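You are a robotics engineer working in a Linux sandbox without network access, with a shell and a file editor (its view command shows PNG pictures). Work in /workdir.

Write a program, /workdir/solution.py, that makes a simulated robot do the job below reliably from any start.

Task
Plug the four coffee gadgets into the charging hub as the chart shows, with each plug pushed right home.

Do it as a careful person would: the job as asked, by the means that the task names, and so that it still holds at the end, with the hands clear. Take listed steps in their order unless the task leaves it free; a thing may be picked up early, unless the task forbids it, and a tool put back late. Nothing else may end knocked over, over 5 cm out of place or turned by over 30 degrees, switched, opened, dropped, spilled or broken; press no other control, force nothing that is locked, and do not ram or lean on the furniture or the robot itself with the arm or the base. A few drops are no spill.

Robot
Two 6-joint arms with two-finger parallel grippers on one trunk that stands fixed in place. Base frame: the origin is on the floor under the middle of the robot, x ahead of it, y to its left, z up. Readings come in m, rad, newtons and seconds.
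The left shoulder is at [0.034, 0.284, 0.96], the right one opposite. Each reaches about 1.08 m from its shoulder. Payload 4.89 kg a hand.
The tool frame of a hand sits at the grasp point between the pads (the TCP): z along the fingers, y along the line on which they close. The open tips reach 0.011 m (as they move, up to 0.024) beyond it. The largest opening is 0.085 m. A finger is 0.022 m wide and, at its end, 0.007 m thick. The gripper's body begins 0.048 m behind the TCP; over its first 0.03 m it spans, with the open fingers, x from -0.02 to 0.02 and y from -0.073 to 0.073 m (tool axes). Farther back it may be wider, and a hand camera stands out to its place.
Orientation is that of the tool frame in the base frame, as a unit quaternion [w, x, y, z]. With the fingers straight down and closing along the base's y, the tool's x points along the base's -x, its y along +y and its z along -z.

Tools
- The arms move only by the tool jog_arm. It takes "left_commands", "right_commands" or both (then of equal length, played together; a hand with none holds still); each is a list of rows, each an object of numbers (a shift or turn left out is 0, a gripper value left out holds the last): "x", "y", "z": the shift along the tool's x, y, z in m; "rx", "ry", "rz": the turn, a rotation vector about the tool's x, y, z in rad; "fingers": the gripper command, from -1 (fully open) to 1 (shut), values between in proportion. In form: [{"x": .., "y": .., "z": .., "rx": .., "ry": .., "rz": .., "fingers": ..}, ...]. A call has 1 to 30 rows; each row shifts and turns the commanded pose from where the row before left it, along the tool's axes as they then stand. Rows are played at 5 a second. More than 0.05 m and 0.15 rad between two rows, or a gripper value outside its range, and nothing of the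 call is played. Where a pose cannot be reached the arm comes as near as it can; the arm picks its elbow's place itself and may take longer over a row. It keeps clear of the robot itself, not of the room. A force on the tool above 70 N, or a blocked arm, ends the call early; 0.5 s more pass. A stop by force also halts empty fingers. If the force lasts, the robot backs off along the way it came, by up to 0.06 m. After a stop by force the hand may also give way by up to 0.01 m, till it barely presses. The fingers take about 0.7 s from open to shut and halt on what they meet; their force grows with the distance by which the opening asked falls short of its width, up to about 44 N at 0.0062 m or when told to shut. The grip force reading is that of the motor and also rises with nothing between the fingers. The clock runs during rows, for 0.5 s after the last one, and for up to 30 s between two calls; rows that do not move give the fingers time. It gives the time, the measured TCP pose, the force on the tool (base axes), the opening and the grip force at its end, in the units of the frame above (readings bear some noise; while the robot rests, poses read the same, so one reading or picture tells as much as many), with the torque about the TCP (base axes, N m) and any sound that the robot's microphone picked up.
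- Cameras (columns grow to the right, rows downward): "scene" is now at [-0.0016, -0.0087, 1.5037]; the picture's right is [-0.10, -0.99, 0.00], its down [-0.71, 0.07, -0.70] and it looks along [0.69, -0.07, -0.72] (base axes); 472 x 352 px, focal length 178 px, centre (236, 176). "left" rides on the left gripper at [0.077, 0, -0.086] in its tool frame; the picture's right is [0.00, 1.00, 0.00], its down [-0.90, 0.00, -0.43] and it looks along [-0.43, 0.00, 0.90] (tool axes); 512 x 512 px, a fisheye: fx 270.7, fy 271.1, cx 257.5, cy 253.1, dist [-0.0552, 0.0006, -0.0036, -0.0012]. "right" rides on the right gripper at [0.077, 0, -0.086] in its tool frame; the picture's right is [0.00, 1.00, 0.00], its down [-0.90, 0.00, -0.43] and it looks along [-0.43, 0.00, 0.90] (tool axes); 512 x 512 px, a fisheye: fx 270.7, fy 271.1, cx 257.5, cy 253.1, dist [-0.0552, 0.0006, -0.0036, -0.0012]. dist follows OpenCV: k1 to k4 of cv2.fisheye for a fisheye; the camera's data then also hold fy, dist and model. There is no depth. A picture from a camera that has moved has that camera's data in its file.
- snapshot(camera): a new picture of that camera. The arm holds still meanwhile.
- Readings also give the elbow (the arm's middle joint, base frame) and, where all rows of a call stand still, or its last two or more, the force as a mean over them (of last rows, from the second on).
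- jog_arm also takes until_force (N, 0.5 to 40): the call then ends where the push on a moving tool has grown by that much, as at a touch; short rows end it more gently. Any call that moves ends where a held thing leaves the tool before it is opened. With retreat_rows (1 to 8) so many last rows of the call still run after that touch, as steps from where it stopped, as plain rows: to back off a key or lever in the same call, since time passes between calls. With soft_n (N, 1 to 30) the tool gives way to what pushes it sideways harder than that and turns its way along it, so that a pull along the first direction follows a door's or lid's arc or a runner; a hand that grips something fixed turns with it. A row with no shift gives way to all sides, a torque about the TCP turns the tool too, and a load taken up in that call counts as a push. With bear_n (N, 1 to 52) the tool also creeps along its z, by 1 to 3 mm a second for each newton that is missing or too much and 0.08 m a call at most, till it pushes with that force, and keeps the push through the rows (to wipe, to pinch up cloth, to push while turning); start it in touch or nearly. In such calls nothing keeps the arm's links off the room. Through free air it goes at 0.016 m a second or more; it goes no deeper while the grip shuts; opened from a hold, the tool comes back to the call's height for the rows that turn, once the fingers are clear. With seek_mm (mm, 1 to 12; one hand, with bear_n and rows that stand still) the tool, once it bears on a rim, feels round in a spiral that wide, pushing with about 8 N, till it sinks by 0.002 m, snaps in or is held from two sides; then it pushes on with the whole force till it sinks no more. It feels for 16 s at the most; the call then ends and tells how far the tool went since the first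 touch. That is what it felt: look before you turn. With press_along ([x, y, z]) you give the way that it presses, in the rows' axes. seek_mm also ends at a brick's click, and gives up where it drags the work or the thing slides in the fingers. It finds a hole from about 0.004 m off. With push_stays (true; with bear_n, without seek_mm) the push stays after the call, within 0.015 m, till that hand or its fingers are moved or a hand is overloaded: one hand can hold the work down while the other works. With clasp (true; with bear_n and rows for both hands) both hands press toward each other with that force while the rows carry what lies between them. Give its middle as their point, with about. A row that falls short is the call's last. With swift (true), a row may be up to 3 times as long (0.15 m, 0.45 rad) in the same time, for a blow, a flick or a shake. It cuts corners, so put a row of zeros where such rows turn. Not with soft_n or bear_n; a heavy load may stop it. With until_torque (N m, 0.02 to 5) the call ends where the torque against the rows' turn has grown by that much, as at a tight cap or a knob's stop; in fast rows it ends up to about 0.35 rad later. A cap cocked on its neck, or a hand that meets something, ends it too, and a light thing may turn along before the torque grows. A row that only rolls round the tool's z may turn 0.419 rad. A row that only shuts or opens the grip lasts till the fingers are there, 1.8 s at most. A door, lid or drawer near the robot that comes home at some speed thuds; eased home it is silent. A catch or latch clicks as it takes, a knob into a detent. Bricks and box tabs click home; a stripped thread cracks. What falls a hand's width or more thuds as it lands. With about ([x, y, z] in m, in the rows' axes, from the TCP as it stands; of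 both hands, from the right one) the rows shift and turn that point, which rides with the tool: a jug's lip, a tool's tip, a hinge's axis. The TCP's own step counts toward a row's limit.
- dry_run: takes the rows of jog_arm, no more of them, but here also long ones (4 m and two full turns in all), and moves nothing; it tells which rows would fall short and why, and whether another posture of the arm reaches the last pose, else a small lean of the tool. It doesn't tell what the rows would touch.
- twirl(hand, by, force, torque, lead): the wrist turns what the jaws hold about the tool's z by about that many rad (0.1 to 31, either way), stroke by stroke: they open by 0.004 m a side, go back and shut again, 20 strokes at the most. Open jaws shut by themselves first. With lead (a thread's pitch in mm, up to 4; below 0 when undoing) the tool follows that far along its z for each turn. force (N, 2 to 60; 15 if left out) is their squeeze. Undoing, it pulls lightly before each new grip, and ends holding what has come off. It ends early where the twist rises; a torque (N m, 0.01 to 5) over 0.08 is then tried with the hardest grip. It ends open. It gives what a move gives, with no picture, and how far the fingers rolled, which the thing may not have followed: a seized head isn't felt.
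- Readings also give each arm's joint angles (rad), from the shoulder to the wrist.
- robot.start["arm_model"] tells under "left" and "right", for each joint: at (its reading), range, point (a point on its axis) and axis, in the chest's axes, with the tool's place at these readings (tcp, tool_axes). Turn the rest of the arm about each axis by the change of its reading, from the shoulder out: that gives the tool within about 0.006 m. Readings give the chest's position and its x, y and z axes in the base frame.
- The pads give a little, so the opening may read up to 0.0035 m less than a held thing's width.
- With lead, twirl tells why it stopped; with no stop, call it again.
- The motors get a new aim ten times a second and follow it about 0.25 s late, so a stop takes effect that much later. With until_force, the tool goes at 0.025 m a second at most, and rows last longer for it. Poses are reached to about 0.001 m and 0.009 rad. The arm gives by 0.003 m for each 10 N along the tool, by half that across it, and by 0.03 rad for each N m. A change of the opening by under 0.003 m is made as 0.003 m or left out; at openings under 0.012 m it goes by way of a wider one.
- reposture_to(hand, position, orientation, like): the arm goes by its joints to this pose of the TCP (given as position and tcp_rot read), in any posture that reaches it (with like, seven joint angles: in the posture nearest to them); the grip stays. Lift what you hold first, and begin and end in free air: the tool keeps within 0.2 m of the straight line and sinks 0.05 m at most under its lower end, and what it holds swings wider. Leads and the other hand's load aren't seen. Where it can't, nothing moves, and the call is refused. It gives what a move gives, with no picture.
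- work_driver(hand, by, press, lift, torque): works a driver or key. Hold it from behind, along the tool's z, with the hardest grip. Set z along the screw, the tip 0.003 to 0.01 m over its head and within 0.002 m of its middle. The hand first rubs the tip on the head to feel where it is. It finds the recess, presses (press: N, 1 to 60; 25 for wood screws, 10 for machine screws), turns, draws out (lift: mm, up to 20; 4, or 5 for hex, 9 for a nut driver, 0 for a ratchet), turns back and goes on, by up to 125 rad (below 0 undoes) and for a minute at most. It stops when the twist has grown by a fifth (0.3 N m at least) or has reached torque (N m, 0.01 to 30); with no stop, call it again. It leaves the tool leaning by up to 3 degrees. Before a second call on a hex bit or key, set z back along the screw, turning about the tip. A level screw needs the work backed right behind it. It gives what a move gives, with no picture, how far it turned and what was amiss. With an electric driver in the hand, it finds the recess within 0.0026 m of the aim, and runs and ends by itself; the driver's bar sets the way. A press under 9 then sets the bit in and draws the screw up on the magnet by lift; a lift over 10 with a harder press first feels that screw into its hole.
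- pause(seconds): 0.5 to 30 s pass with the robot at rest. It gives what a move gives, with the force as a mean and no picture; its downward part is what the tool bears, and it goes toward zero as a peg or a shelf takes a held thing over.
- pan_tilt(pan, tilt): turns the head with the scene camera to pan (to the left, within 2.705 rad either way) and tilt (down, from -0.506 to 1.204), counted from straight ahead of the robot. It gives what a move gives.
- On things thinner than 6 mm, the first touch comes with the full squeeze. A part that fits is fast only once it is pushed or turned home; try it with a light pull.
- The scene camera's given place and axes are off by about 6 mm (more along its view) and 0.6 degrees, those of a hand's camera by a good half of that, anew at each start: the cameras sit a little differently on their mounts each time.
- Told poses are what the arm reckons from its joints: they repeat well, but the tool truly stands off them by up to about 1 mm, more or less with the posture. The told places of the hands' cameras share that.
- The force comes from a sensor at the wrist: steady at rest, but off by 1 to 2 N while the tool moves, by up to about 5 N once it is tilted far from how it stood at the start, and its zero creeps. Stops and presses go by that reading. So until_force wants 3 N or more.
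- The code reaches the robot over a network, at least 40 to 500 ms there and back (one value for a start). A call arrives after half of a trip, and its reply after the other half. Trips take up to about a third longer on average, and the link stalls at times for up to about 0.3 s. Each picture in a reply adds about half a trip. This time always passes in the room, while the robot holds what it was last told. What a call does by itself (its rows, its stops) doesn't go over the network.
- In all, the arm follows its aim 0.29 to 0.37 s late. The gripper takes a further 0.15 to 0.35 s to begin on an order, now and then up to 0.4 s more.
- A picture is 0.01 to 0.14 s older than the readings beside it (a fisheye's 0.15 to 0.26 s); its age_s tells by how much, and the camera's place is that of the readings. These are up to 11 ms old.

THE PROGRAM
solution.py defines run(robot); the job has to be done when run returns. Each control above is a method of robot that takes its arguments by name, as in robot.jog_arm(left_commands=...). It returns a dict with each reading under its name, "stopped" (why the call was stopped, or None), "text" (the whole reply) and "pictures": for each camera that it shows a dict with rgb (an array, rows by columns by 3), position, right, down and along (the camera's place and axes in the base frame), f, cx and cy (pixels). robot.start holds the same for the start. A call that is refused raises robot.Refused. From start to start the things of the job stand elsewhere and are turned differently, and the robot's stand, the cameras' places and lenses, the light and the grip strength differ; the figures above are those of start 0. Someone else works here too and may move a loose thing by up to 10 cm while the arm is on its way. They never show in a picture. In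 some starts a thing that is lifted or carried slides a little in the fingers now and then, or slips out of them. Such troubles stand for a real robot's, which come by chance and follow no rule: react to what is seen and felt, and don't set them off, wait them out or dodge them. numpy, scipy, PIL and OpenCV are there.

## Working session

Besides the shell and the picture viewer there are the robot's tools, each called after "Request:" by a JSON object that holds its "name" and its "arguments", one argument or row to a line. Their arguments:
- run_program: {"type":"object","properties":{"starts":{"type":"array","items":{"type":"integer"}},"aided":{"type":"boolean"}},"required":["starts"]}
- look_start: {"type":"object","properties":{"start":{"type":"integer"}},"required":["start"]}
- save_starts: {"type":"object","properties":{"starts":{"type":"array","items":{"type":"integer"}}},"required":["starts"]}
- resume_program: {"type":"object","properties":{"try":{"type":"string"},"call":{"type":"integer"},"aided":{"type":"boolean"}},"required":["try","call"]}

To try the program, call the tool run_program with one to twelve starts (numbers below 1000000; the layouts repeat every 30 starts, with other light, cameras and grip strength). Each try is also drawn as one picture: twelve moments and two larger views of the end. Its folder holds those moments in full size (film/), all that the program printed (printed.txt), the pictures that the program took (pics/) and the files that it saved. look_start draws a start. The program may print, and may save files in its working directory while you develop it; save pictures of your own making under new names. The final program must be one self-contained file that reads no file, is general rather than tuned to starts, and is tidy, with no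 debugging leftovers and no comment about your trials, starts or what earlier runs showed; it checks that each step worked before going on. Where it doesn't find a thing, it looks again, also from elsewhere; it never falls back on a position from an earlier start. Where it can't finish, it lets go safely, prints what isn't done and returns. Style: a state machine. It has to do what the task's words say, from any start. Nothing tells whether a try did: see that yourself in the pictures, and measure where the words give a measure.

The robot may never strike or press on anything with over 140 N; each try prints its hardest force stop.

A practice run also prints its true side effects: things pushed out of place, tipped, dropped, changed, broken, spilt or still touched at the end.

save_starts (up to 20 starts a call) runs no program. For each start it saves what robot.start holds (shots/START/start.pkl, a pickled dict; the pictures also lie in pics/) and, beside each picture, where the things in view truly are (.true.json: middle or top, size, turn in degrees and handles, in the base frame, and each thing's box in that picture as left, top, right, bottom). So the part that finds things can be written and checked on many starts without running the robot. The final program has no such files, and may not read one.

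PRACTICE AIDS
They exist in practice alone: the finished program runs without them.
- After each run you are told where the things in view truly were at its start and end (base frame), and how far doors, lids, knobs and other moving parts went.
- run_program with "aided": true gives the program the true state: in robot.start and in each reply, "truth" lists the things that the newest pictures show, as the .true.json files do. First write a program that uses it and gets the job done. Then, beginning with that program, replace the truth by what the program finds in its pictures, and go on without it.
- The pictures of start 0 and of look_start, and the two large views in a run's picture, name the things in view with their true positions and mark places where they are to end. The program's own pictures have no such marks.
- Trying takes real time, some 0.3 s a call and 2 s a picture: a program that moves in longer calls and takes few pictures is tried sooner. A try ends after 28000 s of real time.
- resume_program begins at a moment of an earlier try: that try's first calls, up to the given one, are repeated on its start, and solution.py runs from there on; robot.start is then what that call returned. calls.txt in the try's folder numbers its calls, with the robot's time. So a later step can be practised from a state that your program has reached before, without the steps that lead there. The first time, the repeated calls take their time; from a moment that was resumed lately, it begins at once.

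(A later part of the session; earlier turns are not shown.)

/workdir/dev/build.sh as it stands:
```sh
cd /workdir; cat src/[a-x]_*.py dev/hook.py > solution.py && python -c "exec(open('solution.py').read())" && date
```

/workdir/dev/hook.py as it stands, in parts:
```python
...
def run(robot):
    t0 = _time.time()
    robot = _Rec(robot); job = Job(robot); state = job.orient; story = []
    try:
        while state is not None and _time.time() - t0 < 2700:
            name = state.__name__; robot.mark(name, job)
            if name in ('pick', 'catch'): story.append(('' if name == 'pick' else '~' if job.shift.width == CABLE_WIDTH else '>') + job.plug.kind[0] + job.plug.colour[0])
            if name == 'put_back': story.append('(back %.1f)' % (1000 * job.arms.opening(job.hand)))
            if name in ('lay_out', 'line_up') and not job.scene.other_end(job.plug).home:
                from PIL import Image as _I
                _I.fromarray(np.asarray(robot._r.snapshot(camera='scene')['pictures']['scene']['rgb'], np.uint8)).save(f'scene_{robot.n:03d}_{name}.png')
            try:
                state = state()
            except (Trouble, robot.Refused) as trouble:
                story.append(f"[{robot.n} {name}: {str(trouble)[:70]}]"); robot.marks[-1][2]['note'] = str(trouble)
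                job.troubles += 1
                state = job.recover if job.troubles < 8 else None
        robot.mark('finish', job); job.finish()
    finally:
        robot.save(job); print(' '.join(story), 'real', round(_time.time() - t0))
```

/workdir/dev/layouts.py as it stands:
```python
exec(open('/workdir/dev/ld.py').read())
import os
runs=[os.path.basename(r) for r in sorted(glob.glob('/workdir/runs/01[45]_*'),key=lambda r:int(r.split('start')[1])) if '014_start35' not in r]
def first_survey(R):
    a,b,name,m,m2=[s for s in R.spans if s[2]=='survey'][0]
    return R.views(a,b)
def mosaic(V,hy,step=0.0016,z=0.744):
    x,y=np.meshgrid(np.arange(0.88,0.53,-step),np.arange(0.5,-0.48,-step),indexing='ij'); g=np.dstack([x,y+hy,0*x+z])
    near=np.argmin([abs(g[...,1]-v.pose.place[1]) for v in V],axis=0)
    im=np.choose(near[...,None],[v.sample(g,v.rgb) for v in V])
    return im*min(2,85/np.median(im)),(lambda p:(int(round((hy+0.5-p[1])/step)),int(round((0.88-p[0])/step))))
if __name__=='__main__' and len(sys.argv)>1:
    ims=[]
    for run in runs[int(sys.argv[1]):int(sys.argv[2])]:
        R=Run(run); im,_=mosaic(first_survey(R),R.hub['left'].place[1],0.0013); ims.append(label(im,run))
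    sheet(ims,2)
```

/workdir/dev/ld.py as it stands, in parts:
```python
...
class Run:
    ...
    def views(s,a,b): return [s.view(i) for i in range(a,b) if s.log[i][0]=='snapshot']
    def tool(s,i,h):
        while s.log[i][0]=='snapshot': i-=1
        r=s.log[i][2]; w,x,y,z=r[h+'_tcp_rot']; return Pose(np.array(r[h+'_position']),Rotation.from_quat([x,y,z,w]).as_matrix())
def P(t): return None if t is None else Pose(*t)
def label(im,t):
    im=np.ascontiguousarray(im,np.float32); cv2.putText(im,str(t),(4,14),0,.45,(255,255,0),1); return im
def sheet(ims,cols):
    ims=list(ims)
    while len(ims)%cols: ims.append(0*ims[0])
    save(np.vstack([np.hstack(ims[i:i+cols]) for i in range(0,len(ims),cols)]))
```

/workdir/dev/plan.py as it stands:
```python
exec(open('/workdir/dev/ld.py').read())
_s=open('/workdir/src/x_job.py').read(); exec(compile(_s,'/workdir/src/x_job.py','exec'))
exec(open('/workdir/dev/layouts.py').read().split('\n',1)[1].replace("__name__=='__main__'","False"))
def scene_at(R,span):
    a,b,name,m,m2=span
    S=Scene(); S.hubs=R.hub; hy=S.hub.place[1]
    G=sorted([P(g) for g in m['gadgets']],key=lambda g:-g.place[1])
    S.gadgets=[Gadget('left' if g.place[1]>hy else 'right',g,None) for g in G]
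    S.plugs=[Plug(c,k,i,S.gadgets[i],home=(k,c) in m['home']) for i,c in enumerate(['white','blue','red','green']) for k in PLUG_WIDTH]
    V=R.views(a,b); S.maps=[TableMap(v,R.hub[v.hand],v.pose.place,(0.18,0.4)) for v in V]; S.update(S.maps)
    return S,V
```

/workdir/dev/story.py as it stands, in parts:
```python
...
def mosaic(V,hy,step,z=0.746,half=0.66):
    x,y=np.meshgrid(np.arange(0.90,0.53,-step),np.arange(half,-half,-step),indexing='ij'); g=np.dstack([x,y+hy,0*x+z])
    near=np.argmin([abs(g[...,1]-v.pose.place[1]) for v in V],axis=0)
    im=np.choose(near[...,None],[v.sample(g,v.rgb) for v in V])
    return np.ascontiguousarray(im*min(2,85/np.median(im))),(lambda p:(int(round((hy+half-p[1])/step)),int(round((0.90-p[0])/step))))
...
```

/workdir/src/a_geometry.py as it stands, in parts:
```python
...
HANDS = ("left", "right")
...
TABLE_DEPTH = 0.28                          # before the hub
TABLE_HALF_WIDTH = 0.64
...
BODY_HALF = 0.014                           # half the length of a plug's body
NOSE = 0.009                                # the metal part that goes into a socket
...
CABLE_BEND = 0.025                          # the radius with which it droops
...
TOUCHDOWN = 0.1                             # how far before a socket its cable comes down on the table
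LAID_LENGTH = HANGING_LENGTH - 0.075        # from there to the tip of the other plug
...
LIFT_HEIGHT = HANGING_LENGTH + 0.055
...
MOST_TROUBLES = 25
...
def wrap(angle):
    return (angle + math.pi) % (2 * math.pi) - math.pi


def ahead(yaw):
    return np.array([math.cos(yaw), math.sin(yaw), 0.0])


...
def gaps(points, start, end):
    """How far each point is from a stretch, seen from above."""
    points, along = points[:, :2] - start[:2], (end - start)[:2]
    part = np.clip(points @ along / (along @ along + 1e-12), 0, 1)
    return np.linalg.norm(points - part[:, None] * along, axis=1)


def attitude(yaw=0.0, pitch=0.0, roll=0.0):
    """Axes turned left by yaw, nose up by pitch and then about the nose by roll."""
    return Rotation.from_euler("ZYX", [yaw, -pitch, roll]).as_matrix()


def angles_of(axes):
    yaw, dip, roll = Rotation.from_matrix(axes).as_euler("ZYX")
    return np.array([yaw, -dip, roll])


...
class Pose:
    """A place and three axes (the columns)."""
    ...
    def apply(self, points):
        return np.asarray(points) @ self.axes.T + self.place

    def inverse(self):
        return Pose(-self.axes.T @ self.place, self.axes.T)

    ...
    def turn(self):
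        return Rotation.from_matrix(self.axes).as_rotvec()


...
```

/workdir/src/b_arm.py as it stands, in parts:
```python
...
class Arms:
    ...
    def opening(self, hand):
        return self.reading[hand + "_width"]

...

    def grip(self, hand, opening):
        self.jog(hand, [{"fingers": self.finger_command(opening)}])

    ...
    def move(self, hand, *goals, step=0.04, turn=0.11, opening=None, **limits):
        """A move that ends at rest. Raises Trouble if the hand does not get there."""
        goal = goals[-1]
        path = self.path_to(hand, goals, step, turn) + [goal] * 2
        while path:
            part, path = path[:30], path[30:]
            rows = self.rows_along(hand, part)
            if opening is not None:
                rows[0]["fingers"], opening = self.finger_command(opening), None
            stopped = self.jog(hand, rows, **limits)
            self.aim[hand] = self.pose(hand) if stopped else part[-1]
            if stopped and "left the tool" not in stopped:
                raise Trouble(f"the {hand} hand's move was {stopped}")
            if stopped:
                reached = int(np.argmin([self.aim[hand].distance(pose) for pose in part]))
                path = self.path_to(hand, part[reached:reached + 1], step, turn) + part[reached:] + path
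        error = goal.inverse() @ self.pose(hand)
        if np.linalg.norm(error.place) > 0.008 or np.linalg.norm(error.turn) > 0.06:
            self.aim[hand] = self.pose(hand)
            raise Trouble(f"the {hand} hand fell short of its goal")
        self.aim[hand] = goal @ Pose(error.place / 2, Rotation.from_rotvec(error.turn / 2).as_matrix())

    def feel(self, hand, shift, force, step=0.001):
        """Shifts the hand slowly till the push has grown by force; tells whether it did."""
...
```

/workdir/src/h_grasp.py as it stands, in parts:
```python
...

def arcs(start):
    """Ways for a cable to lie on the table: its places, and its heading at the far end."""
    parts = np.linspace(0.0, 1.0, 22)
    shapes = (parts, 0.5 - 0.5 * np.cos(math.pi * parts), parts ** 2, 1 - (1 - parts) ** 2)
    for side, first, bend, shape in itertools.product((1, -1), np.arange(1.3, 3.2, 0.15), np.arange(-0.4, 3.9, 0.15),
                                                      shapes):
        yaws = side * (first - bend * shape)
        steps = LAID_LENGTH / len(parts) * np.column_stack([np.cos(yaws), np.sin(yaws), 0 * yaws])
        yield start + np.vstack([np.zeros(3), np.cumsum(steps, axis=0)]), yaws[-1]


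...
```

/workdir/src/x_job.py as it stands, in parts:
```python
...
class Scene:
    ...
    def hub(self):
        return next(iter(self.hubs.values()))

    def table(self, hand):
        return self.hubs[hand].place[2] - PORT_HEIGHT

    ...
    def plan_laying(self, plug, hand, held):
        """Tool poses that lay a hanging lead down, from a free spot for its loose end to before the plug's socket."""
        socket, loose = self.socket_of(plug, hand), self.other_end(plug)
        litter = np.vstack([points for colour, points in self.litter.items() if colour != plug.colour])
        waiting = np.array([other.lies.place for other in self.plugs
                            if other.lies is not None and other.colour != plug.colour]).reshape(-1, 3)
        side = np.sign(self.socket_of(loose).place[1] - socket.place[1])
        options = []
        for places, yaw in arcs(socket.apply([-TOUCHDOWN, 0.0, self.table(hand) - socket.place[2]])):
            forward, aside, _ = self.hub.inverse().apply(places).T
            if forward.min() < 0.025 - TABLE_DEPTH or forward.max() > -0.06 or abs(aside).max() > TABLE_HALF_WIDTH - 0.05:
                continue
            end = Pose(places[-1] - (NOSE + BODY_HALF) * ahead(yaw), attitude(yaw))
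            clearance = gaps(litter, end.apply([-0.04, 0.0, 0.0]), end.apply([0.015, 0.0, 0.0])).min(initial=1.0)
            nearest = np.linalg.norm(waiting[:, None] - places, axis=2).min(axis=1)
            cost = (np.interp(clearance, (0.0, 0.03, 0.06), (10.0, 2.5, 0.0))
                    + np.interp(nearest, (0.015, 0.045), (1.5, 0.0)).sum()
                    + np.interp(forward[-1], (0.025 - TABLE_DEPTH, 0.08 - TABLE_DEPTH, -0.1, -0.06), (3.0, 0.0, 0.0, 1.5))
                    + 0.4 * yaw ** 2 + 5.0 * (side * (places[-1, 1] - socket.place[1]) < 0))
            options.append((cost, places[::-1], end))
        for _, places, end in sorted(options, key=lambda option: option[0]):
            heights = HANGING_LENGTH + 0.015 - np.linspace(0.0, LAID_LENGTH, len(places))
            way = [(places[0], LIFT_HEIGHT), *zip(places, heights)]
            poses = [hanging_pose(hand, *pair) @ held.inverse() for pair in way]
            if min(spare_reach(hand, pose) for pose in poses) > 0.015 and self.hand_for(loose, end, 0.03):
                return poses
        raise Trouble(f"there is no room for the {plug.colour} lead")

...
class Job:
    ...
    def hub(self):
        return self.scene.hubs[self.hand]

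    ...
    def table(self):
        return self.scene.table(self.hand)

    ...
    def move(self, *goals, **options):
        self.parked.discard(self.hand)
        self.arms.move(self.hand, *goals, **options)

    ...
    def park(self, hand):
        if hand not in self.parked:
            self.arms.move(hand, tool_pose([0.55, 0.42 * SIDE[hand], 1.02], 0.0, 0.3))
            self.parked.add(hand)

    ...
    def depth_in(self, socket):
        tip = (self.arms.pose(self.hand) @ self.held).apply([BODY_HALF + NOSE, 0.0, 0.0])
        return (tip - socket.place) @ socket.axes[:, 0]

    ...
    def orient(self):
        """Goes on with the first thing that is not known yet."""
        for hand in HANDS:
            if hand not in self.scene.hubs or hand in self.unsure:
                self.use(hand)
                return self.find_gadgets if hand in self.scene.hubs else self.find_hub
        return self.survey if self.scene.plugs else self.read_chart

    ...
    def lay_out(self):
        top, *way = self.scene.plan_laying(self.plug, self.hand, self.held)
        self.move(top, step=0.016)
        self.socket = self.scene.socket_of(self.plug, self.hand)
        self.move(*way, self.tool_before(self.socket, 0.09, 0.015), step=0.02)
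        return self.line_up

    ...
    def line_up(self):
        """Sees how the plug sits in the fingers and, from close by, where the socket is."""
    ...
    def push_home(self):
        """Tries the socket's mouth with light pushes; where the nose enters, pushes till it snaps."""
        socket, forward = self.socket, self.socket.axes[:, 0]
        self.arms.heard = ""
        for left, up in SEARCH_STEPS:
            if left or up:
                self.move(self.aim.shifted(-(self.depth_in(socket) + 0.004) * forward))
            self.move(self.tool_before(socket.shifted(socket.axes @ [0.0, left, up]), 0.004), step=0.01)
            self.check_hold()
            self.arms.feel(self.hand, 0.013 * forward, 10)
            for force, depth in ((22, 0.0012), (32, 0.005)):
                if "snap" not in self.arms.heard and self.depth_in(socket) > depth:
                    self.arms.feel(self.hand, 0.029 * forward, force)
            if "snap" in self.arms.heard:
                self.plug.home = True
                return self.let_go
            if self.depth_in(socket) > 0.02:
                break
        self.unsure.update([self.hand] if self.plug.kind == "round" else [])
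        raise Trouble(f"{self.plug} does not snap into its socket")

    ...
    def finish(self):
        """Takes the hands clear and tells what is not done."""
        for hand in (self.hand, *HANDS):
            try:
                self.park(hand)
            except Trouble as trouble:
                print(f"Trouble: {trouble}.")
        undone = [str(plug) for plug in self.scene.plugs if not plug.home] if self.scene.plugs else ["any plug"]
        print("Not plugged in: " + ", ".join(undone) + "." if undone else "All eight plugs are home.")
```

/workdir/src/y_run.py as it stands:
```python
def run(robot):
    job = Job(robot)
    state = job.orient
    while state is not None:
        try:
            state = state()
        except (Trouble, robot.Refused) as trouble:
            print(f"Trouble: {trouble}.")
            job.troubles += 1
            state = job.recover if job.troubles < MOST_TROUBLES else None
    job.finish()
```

```bash
cd /workdir && python dev/story.py 017_start20 017_start21 && cp tmp/m.png tmp/s20.png && cat > /tmp/a.py <<'E'
exec(open('/workdir/dev/ld.py').read())
R=Run('017_start20')
for i in range(144,156):
    n,kw,r=R.log[i]
    if n!='snapshot': print(i+1,round(r['time'],1),len(kw.get('right_commands',[])),np.array(r['right_position'])*1000,r['right_width'],r['right_finger_force'],r['right_ft_force'],r['stopped'],r.get('heard'))
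E
python /tmp/a.py; ls runs/017_start20 runs/017_start20/film; cat runs/017_start20/printed.txt
```

```text
146 300.5 5 [770.4 125.8 782.4] 0.0269 0.0 [0.1, 0.1, 1.1] None None
147 305.2 19 [770.5 125.7 765.6] 0.0269 0.1 [-0.5, -0.3, 3.9] None None
148 306.7 1 [770.4 126.1 766.1] 0.0172 38.4 [-0.3, 0.9, 4.2] None None
149 308.8 30 [766.4 125.  879.6] 0.0 31.2 [-0.4, 0.0, 1.0] stopped in row 7 (right hand): the held thing left the tool; the commanded pose is now the measured one None
150 315.2 27 [ 732.6  116.8 1330.7] 0.0 31.2 [-2.0, -2.3, 3.0] None None
151 316.7 1 [ 732.7  116.8 1330.6] 0.012 0.0 [-1.8, -2.1, 2.9] None None
152 319.5 9 [ 659.8   99.  1418.2] 0.012 0.1 [-1.7, -2.5, 2.8] None None
153 323.8 17 [ 773.  -238.3  964.2] 0.012 0.1 [0.1, -0.1, 0.0] None None
155 327.2 9 [774.5  31.7 964.4] 0.012 0.1 [0.2, -0.1, -0.2] None None
runs/017_start20:
cal.pkl
calls.txt
film
film.png
log.pkl
pics
printed.txt
scene_099_lay_out.png
scene_102_line_up.png
scene_168_lay_out.png
scene_171_line_up.png
scene_220_lay_out.png
scene_223_line_up.png
scene_289_lay_out.png
scene_292_line_up.png
solution.py

runs/017_start20/film:
00_0s.png
01_34s.png
02_72s.png
03_110s.png
04_162s.png
05_211s.png
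06_334s.png
07_427s.png
08_544s.png
09_646s.png
10_727s.png
11_842s.png
All eight plugs are home.
fb rb fg [150 lift_clear: the fingers do not hold the flat green plug] fw rw fr rr ~rg rg ~fg fg real 1323
```

View /workdir/tmp/s20.png

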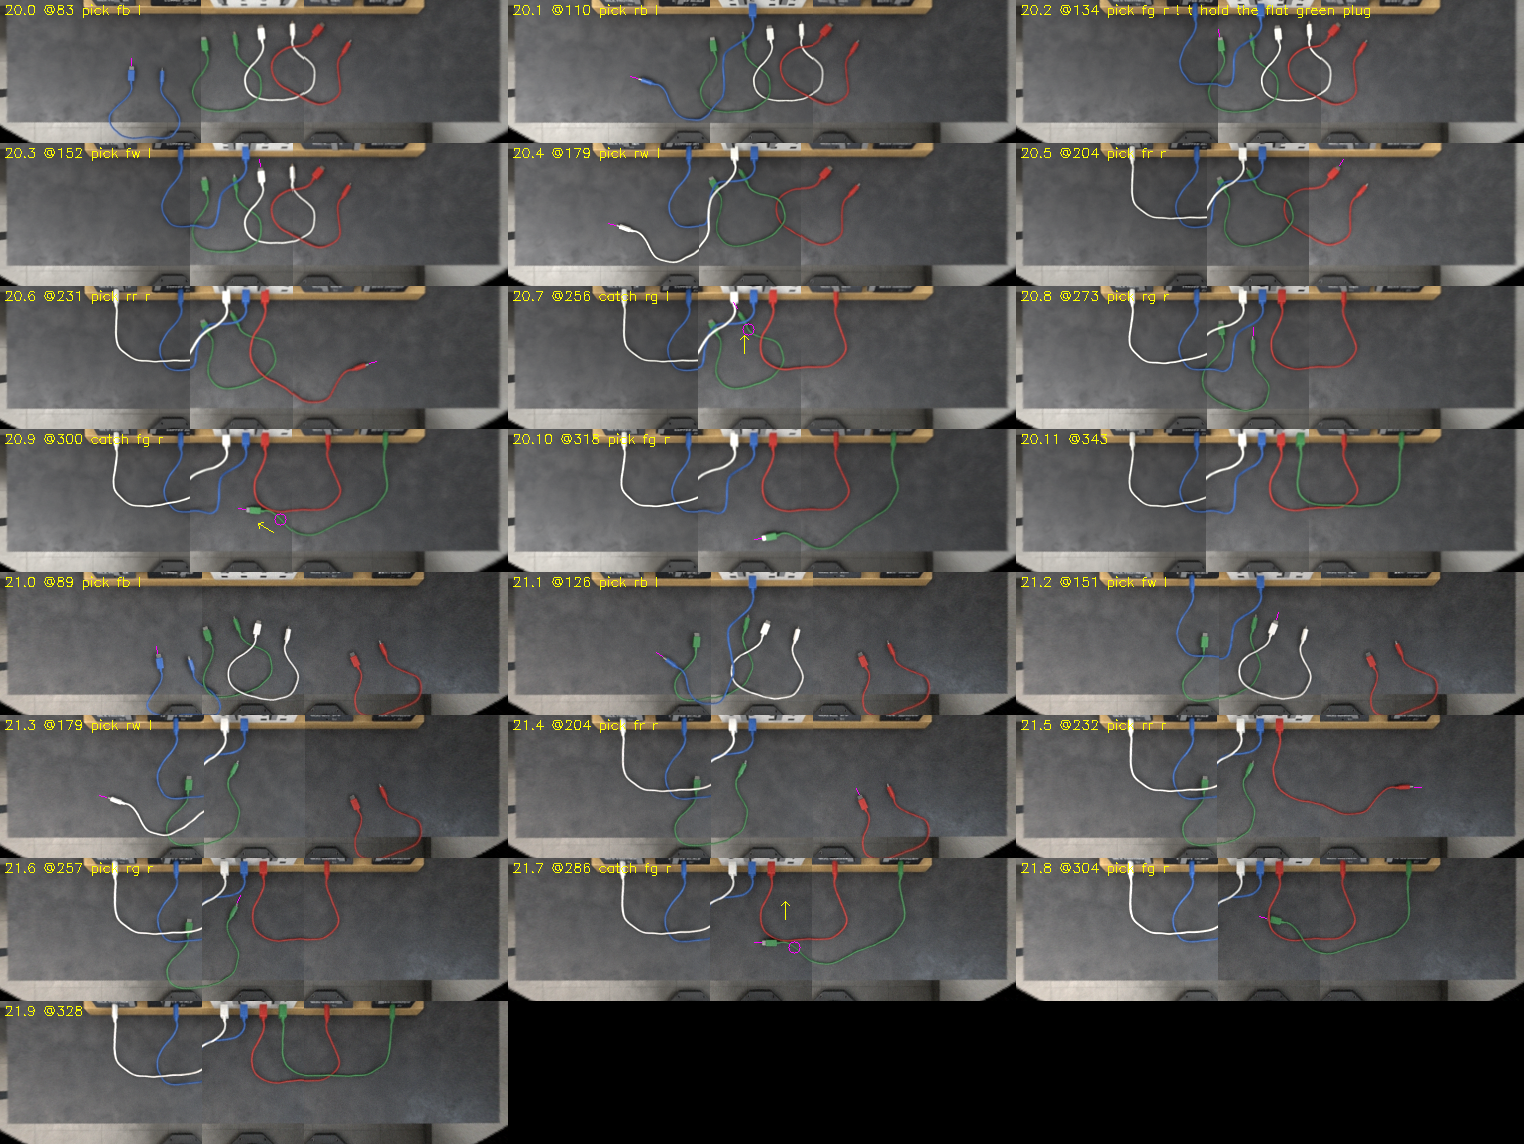

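```bash
cd /workdir && cat > dev/laid.py <<'E'
exec(open('/workdir/dev/plan.py').read())
ims=[]
for run in sys.argv[1:]:
    R=Run(run); hy=R.hub['left'].place[1]
    for k,(a,b,name,m,m2) in enumerate(R.spans):
        if name!='lay_out' or m.get('note'): continue
        nxt=[s for s in R.spans[k:] if s[2]=='survey'][0]
        h=m['hand']; H=P(m['held'])
        # replay rows to get the hanging path
        T=R.tool(a-1,h); pts=[]
        for n,kw,r in R.log[a:b]:
            for row in kw[h+'_commands']:
                T=T@Pose(np.array([row[c] for c in 'xyz']),Rotation.from_rotvec([row['r'+c] for c in 'xyz']).as_matrix())
                Q=T@H; pit=angles_of(Q.axes)[1]; pts.append(Q.apply([-0.023,0,0])-CABLE_BEND*(1-math.sin(pit))*ahead(Q.heading))
        pts=np.array(pts); pts=pts[np.flatnonzero(pts[:,2]>0.74+LIFT_HEIGHT-0.004)[-1]:]
        im,px=mosaic(R.views(nxt[0],nxt[1]),hy,0.002,0.744); im=np.ascontiguousarray(im)
        for p,q in zip(pts,pts[1:]): cv2.line(im,px(p),px(q),(255,255,0),1)
        side=np.sign(pts[0][1]-pts[-1][1]); im=im[:,:300] if pts[:,1].mean()>hy else im[:,-300:]
        ims.append(label(im,run[9:]+' '+m['plug'][0][0]+m['plug'][1][0]+' '+h))
sheet(ims,5)
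E
python dev/laid.py runs 2>/dev/null; python dev/laid.py 017_start{0,9,18,20,21,24}; python - <<'E'
import cv2,glob,numpy as np
f=sorted(glob.glob('/workdir/runs/017_start9/scene_*lay_out.png'))+sorted(glob.glob('/workdir/runs/017_start9/scene_*line_up.png'))[:2]
ims=[cv2.imread(x) for x in f]
cv2.imwrite('/workdir/tmp/sc.png',np.vstack([np.hstack(ims[:3]),np.hstack(ims[3:6])]))
E
```

```text
(no output)
```

View /workdir/tmp/m.png

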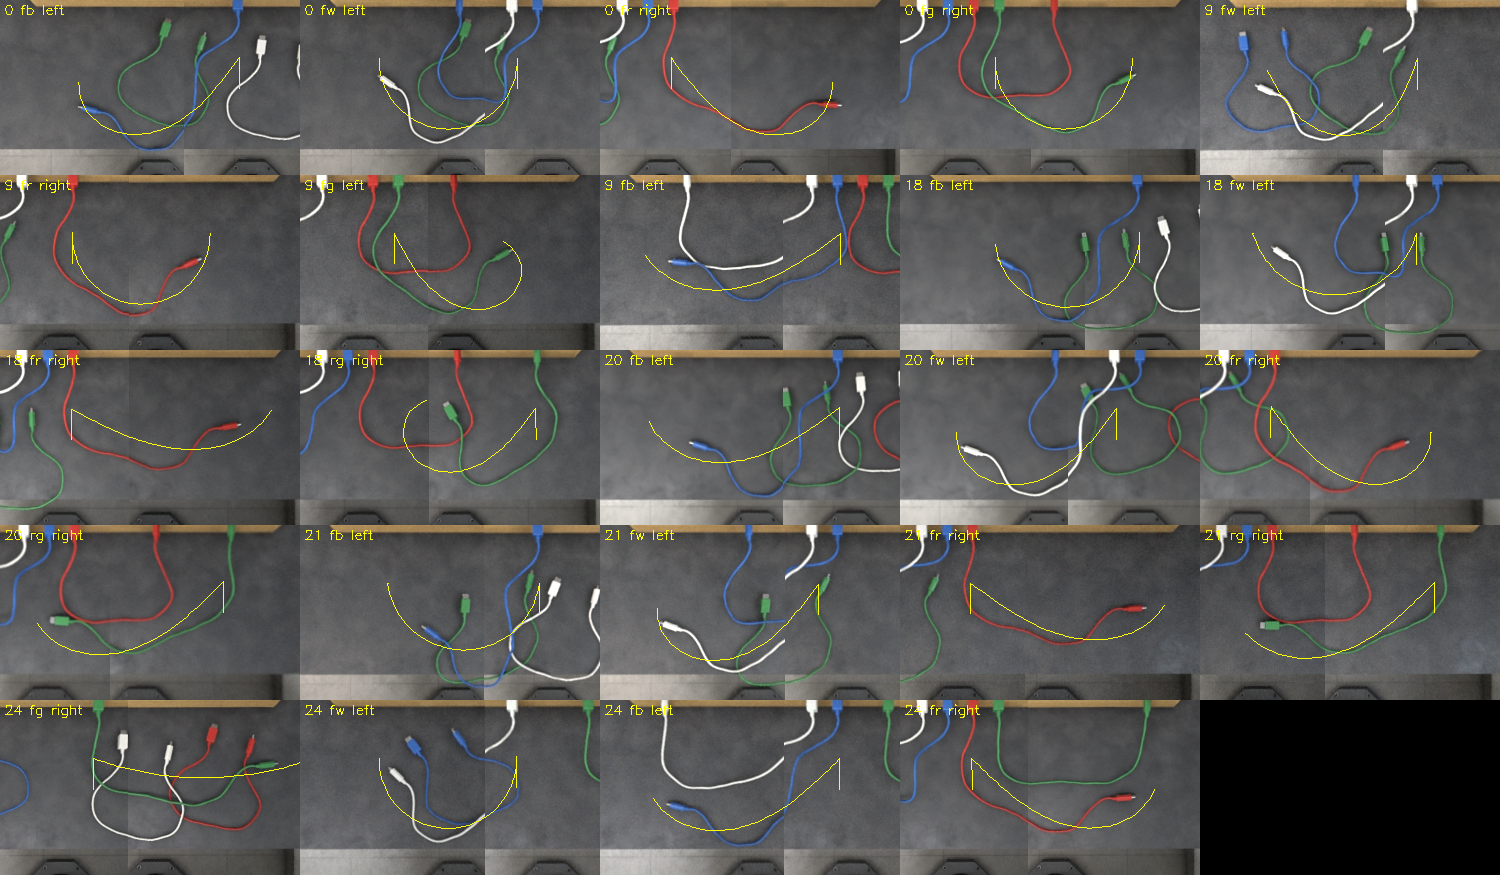

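View /workdir/tmp/sc.png

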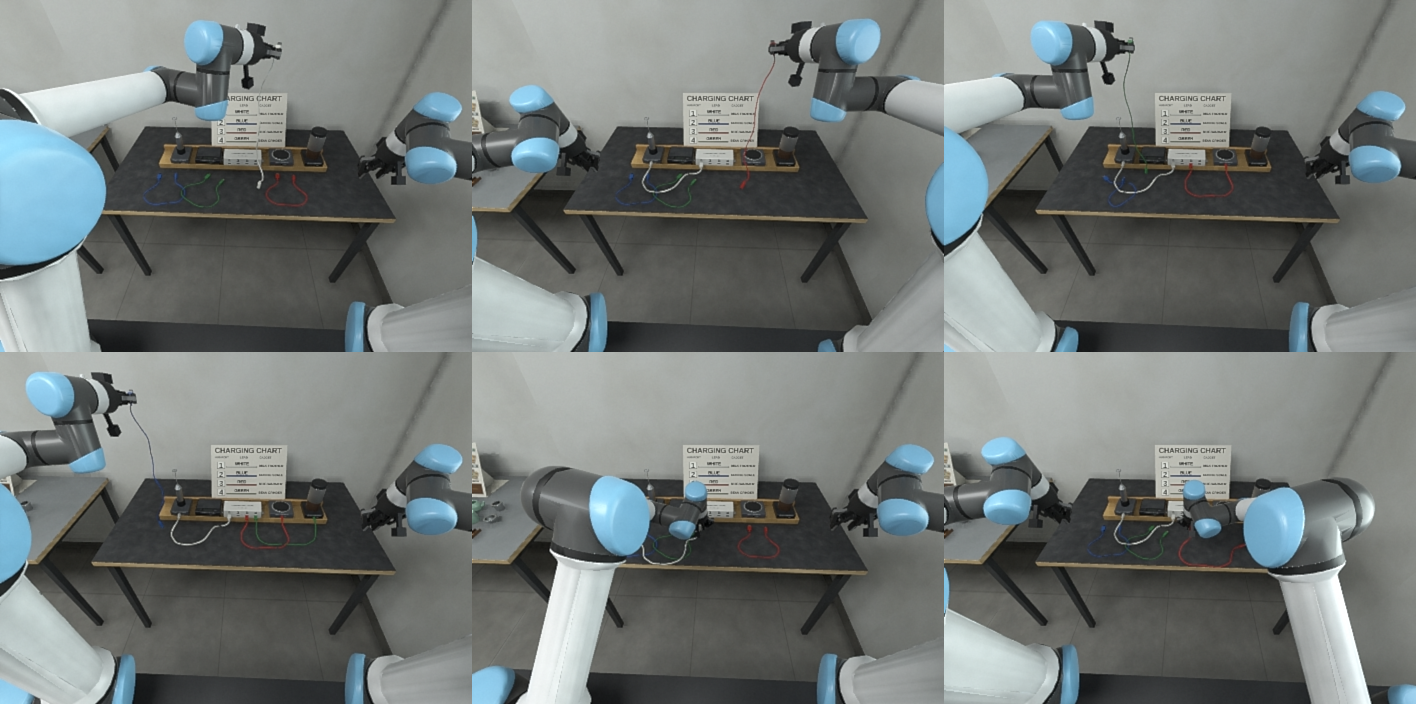

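```bash
cd /workdir && cat > dev/landing.py <<'E'
exec(open('/workdir/dev/plan.py').read())
D=[]
for run in sys.argv[1:]:
    R=Run(run); hy=R.hub['left'].place[1]
    for k,(a,b,name,m,m2) in enumerate(R.spans):
        if name!='lay_out' or m.get('note'): continue
        nx=[s for s in R.spans[k:] if s[2] in('pick','catch')][:1]
        if not nx or nx[0][3]['plug'][1]!=m['plug'][1] or nx[0][3]['plug'][0]==m['plug'][0]: continue
        L=P(nx[0][3]['lies']); h=m['hand']; H=P(m['held']); T=R.tool(a-1,h); pts=[]
        for n,kw,r in R.log[a:b]:
            for row in kw[h+'_commands']:
                T=T@Pose(np.array([row[c] for c in 'xyz']),Rotation.from_rotvec([row['r'+c] for c in 'xyz']).as_matrix())
                Q=T@H; pit=angles_of(Q.axes)[1]; pts.append(Q.apply([-0.023,0,0])-CABLE_BEND*(1-math.sin(pit))*ahead(Q.heading))
        pts=np.array(pts); pts=pts[np.flatnonzero(pts[:,2]>0.74+LIFT_HEIGHT-0.004)[-1]:]
        s=np.r_[0,np.cumsum(np.linalg.norm(np.diff(pts[:,:2],axis=0),axis=1))]
        D.append((np.array([np.interp(np.arange(23)*LAID_LENGTH/22,s,pts[:,c]) for c in (0,1)]).T,L.place[:2],L.heading))
C=np.array([d[0] for d in D]); L=np.array([d[1] for d in D]); A=np.array([d[2] for d in D]); print(len(D))
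res=[]
for i in range(0,8):
    for j in range(i,16):
        for k in range(j,17):
            e=L-(C[:,i]+C[:,j]+C[:,k])/3; res.append((np.sqrt((e**2).sum(1).mean()),i,j,k,e.mean(0)*1000,e.std(0)*1000))
for r in sorted(res,key=lambda r:r[0])[:4]: print(r)
res=[]
for i in range(0,10):
    for j in range(i+1,20):
        e=L-(C[:,i]+C[:,j])/2; res.append((np.sqrt((e**2).sum(1).mean()),i,j,e.mean(0)*1000,e.std(0)*1000))
for r in sorted(res,key=lambda r:r[0])[:3]: print(r)
res=[]
for i in range(0,10):
    for j in range(i+1,22):
        d=C[:,i]-C[:,j]; e=wrap(A-np.arctan2(d[:,1],d[:,0])); res.append((np.sqrt((e**2).mean()),i,j))
print(sorted(res)[:6]); print(A)
E
python dev/landing.py 017_start{0,9,18,20,21,24}
```

```text
24
(np.float64(0.030627253041833155), 0, 0, 10, array([1.59, 1.34]), array([17.24, 25.23]))
(np.float64(0.030942646174784618), 0, 0, 9, array([ 1.57, -0.29]), array([17.5 , 25.47]))
(np.float64(0.03134192999402236), 0, 1, 9, array([7.21, 0.12]), array([16.99, 25.33]))
(np.float64(0.031343898410214996), 0, 1, 10, array([7.24, 1.75]), array([16.73, 25.44]))
(np.float64(0.0341169938924634), 0, 7, array([14.44,  0.04]), array([17.02, 25.8 ]))
(np.float64(0.03473393164793668), 0, 6, array([10.68, -2.13]), array([17.43, 28.  ]))
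(np.float64(0.035740251713690045), 0, 8, array([16.96,  2.34]), array([16.82, 26.48]))
[(np.float64(0.1302330865816891), 3, 11), (np.float64(0.13056005026631315), 4, 10), (np.float64(0.13062402347642166), 2, 12), (np.float64(0.13121915014851426), 5, 9), (np.float64(0.13181392889298904), 6, 8), (np.float64(0.1319407060982661), 1, 13)]
[ 1.36  0.94 -1.68 -1.15  1.15 -1.15 -1.05  1.47  1.15  0.94 -1.36  0.52  1.26  1.26 -1.26  1.47  0.94  1.26 -1.57  1.57 -1.47  0.84  1.36 -1.47]
```

```bash
cd /workdir && cat > dev/lineups.py <<'E'
exec(open('/workdir/dev/ld.py').read())
for run in sys.argv[1:]:
    R=Run(run); out=[]
    for k,(a,b,name,m,m2) in enumerate(R.spans):
        h=m['hand']
        if name=='line_up' and not m.get('note'):
            H0=P(m['held']); H=P(m2['held']); S=P(m2['socket']); nx=R.spans[k+1]; d=H0.inverse()@H
            taps=[i for i in range(nx[0],nx[1]) if R.log[i][1].get('until_force')==10]
            dep=[1000*((R.tool(i,h)@H).apply([BODY_HALF+NOSE,0,0])-S.place)@S.axes[:,0] for i in taps+[nx[1]-1]]
            out.append(f"{m['plug'][0][0]}{m['plug'][1][0]} {1000*d.place[0]:.0f},{1000*d.place[2]:.0f},{d.turn[1]:.2f} ["+' '.join(f'{x:.0f}' for x in dep)+']')
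    print(run[4:],'; '.join(out))
E
python dev/lineups.py 017_start{0,9,18,20,21,24}
```

```text
start0 fb 0,-0,0.01 [5 10]; rb 0,-0,-0.01 [5 13]; fw 0,1,0.03 [5 10]; rw -0,-0,0.01 [4 9]; fr 0,1,-0.00 [5 11]; rr -0,-1,-0.02 [6 12]; fg 0,-0,-0.01 [5 11]; rg 0,-1,-0.01 [6 12]
start9 fw 0,-0,-0.03 [5 10]; rw -0,0,-0.00 [5 11]; fr 0,1,-0.02 [5 10]; rr 0,1,0.01 [5 13]; fg 0,1,-0.04 [3 9]; rg 0,0,-0.00 [5 12]; fb 0,-0,-0.01 [6 11]; rb -0,-1,0.02 [6 11]
start18 fb 0,-0,0.00 [4 9]; rb 0,-0,0.01 [5 11]; fw 0,-1,-0.05 [5 10]; rw 0,1,-0.00 [4 11]; fr 0,-0,-0.01 [4 10]; rr 0,-1,-0.01 [6 18]; rg 0,-0,-0.00 [6 19]; fg 0,1,0.02 [0 5 10]
start20 fb -0,0,-0.02 [3 9]; rb 0,-0,-0.02 [5 10]; fw 0,-0,-0.02 [4 9]; rw -0,-0,-0.07 [6 11]; fr 0,0,-0.04 [4 9]; rr -0,-1,-0.02 [4 9]; rg 0,-0,-0.01 [6 17]; fg 0,-1,-0.03 [5 11]
start21 fb 0,-0,-0.01 [3 3 2 9]; rb 0,-1,-0.03 [6 11]; fw 0,0,-0.03 [4 10]; rw -0,-0,-0.04 [3 8]; fr 0,1,0.02 [5 10]; rr 0,-1,-0.00 [5 10]; rg -0,-1,-0.03 [5 10]; fg -0,-2,-0.03 [6 12]
start24 fg 0,-0,-0.05 [3 9]; rg -0,-1,0.02 [7 14]; fw 0,1,-0.04 [5 10]; rw 0,1,0.02 [5 10]; fb -0,-0,-0.02 [5 10]; rb 0,0,-0.02 [4 10]; fr 0,0,0.01 [4 10]; rr 0,-1,-0.01 [6 12]
```

```bash
cd /workdir && cat > dev/push.py <<'E'
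exec(open('/workdir/dev/ld.py').read())
R=Run(sys.argv[1])
for k,(a,b,name,m,m2) in enumerate(R.spans):
    if name=='push_home' and m['plug'][0][0]+m['plug'][1][0] in sys.argv[2:]:
        h=m['hand']; H=P(m['held']); S=P(m['socket']); print(m['plug'],h,S.place*1000,S.heading)
        for i in range(a,b):
            n,kw,r=R.log[i]; print('  ',i+1,kw.get('until_force'),1000*S.inverse().apply((R.tool(i,h)@H).apply([BODY_HALF+NOSE,0,0])),r[h+'_ft_force'],r[h+'_width'],(r['stopped'] or '')[:90],r.get('heard'))
E
python dev/push.py 017_start21 fb; python dev/push.py 017_start18 rr rg
```

```text
('flat', 'blue') left [864.11  21.05 784.61] 0.0009460638923531776
   113 None [-3.69 -0.83  0.01] [0.2, 0.4, -0.4] 0.0171  None
   114 10 [ 3.32 -0.07  0.11] [-0.3, 0.5, 0.7] 0.0171 stopped in row 12 (left hand): the force on the tool changed by as much as was asked; the  None
   115 22 [ 3.5  -0.1   0.16] [-1.8, 1.2, 0.0] 0.0171 stopped in row 9 (left hand): the force on the tool changed by as much as was asked; the c None
   116 None [-3.63 -1.1   0.54] [0.6, -0.5, 0.2] 0.0171  None
   117 None [-3.92  0.21  1.43] [0.0, 0.0, -0.1] 0.0171  None
   118 10 [2.94 0.17 0.22] [-0.7, -0.3, -0.4] 0.0171 stopped in row 12 (left hand): the force on the tool changed by as much as was asked; the  None
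   119 22 [3.01 0.17 0.22] [-2.6, -0.1, -0.1] 0.0171 stopped in row 10 (left hand): the force on the tool changed by as much as was asked; the  None
   120 None [-2.68  0.63  1.61] [0.6, -0.1, 0.4] 0.0171  None
   121 None [-3.93  0.02 -1.26] [0.7, 0.0, 0.5] 0.0171  None
   122 10 [ 1.66 -0.58 -0.13] [-0.1, 0.4, 2.7] 0.0171 stopped in row 10 (left hand): the force on the tool changed by as much as was asked; the  None
   123 22 [ 5.38 -0.16  0.04] [0.2, -0.1, 1.6] 0.0171 stopped in row 14 (left hand): the force on the tool changed by as much as was asked; the  None
   124 32 [ 9.34 -0.14 -0.28] [-4.1, 1.0, 3.5] 0.0171 stopped in row 16 (left hand): the force on the tool changed by as much as was asked; the  snap
('round', 'red') right [ 864.45 -204.07  782.76] -0.003667685322180043
   240 None [-4.11 -0.06  0.05] [0.7, 0.0, -0.1] 0.0118  None
   241 10 [ 6.1  -0.08  0.26] [-6.5, -1.1, 0.4] 0.0118  None
   242 22 [18.47  0.02 -1.6 ] [-1.3, -0.6, -1.9] 0.0118 stopped in row 22 (right hand): the force on the tool changed by as much as was asked; the snap
('round', 'green') right [ 863.34 -345.78  782.65] 0.041406432037375616
   269 None [-3.93  0.84 -0.78] [0.5, -0.3, 0.1] 0.0115  None
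   270 10 [ 5.52  0.49 -0.74] [-0.5, -0.7, -0.3] 0.0115 stopped in row 13 (right hand): the force on the tool changed by as much as was asked; the None
   271 22 [19.1   1.39  3.04] [-1.0, 0.2, 0.5] 0.0 stopped in row 19 (right hand): the held thing left the tool; the commanded pose is now th snap
```

```bash
cd /workdir && python - <<'E'
p='src/x_job.py'; s=open(p).read()
s=s.replace('''            for force, depth in ((22, 0.0012), (32, 0.005)):
                if "snap" not in self.arms.heard and self.depth_in(socket) > depth:
                    self.arms.feel(self.hand, 0.029 * forward, force)
''','''            for force, stroke in ((22, 0.009), (32, 0.025)):
                if "snap" not in self.arms.heard and self.depth_in(socket) > 0.0012:
                    self.arms.feel(self.hand, stroke * forward, force)
''')
s=s.replace('''        for places, yaw in arcs(socket.apply([-TOUCHDOWN, 0.0, self.table(hand) - socket.place[2]])):
            forward, aside, _ = self.hub.inverse().apply(places).T
            if forward.min() < 0.025 - TABLE_DEPTH or forward.max() > -0.06 or abs(aside).max() > TABLE_HALF_WIDTH - 0.05:
                continue
            end = Pose(places[-1] - (NOSE + BODY_HALF) * ahead(yaw), attitude(yaw))
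            clearance = gaps(litter, end.apply([-0.04, 0.0, 0.0]), end.apply([0.015, 0.0, 0.0])).min(initial=1.0)
            nearest = np.linalg.norm(waiting[:, None] - places, axis=2).min(axis=1)
            cost = (np.interp(clearance, (0.0, 0.03, 0.06), (10.0, 2.5, 0.0))
                    + np.interp(nearest, (0.015, 0.045), (1.5, 0.0)).sum()
                    + np.interp(forward[-1], (0.025 - TABLE_DEPTH, 0.08 - TABLE_DEPTH, -0.1, -0.06), (3.0, 0.0, 0.0, 1.5))
                    + 0.4 * yaw ** 2 + 5.0 * (side * (places[-1, 1] - socket.place[1]) < 0))
            options.append((cost, places[::-1], end))
''','''        for places in arcs(socket.apply([-TOUCHDOWN, 0.0, self.table(hand) - socket.place[2]])):
            forward, aside, _ = self.hub.inverse().apply(places).T
            if forward.min() < 0.04 - TABLE_DEPTH or forward.max() > -0.07 or abs(aside).max() > TABLE_HALF_WIDTH - 0.05:
                continue
            end = landing(places)
            clearance = gaps(litter, end.apply([-0.035, 0.0, 0.0]), end.apply([0.025, 0.0, 0.0])).min(initial=1.0)
            nearest = np.linalg.norm(waiting[:, None] - places, axis=2).min(axis=1)
            from_edge = TABLE_DEPTH + self.hub.inverse().apply(end.place)[0]
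            cost = (np.interp(clearance, (0.0, 0.03, 0.06), (10.0, 2.5, 0.0))
                    + np.interp(nearest, (0.015, 0.045), (1.5, 0.0)).sum()
                    + np.interp(from_edge, (0.04, 0.07, 0.11), (8.0, 2.0, 0.0))
                    + 0.4 * end.heading ** 2 + 5.0 * (side * (end.place[1] - socket.place[1]) < 0))
            options.append((cost, places, end))
''')
s=s.replace('''        self.move(top, step=0.016)
''','''        self.move(top, step=0.012)
        self.arms.rest(2.0)
''')
s=s.replace('''        """Goes on with the first thing that is not known yet."""
''','''        """Goes on with the first thing that is not known yet."""
        if self.troubles >= MOST_TROUBLES:
            return None
''')
s=s.replace('''        """Takes the hands clear and tells what is not done."""
        for hand in (self.hand, *HANDS):
            try:
                self.park(hand)
''','''        """Takes the hands clear and tells what is not done."""
        for hand in (self.hand, *HANDS):
            try:
                self.arms.grip(hand, 0.03)
                self.park(hand)
''')
open(p,'w').write(s)

p='src/h_grasp.py'; s=open(p).read()
s=s.replace('''    """Ways for a cable to lie on the table: its places, and its heading at the far end."""''','''    """Ways to lay a lead on the table, each as places from its loose end to the given one."""''')
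s=s.replace('''def arcs(start):''','def arcs(end):')
s=s.replace('''        yield start + np.vstack([np.zeros(3), np.cumsum(steps, axis=0)]), yaws[-1]
''','''        yield end + np.vstack([np.cumsum(steps, axis=0)[::-1], np.zeros(3)])


def landing(arc):
    """Where the loose plug comes to lie: the stiff cable drags it a little way along the arc."""
    along = arc[3] - arc[11]
    return Pose((2 * arc[0] + arc[10]) / 3, attitude(math.atan2(along[1], along[0])))
''')
open(p,'w').write(s)

p='src/b_arm.py'; s=open(p).read()
s=s.replace('''            if stopped and "left the tool" not in stopped:
''','''            if stopped and ("left the tool" not in stopped or self.opening(hand) < 0.001):
''')
s=s.replace('''    def grip(self, hand, opening):''','''    def rest(self, seconds):
        self.reading = self.robot.pause(seconds=seconds)

    def grip(self, hand, opening):''')
open(p,'w').write(s)

p='src/y_run.py'; s=open(p).read()
s=s.replace("job.recover if job.troubles < MOST_TROUBLES else None","job.recover if job.troubles < MOST_TROUBLES + 4 else None")
open(p,'w').write(s)

p='dev/hook.py'; s=open(p).read()
a=s.index("            if name in ('lay_out', 'line_up')"); b=s.index("            try:\n                state = state()")
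s=s[:a]+s[b:]
s=s.replace("_time.time() - t0 < 2700","_time.time() - t0 < 4000")
open(p,'w').write(s)
for p in ('dev/laid.py','dev/landing.py'):
    s=open(p).read(); s=s.replace("kw[h+'_commands']","kw.get(h+'_commands',[])"); open(p,'w').write(s)
E
python dev/order.py 0 2 3 5 6 7 9 10 12 13 14 15 | tail -12; bash dev/build.sh
```

```text
0 ['fb:l', 'fw:l', 'fr:r', 'fg:!l'] 0.5
2 ['fr:r', 'fg:r', 'fw:l', 'fb:l'] 0.6
3 ['fw:l', 'fr:r', 'fg:l', 'fb:l'] 0.6
5 ['fw:l', 'fr:r', 'fg:l', 'fb:l'] 0.6
6 ['fr:r', 'fg:l', 'fw:l', 'rb:l'] 0.6
7 ['fw:l', 'fr:r', 'fg:r', 'fb:l'] 0.6
9 ['fw:l', 'fg:l', 'fb:l', 'fr:r'] 0.9
10 ['fb:l', 'fw:l', 'fr:r', 'fg:r'] 0.6
12 ['fw:l', 'fr:r', 'fg:l', 'fb:l'] 0.6
13 ['fr:r', 'fg:r', 'fb:l', 'fw:l'] 0.6
14 ['fr:r', 'fg:r', 'fb:l', 'rw:l'] 0.8
15 ['fw:l', 'fr:r', 'fg:l', 'fb:l'] 0.6
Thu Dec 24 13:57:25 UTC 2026
```

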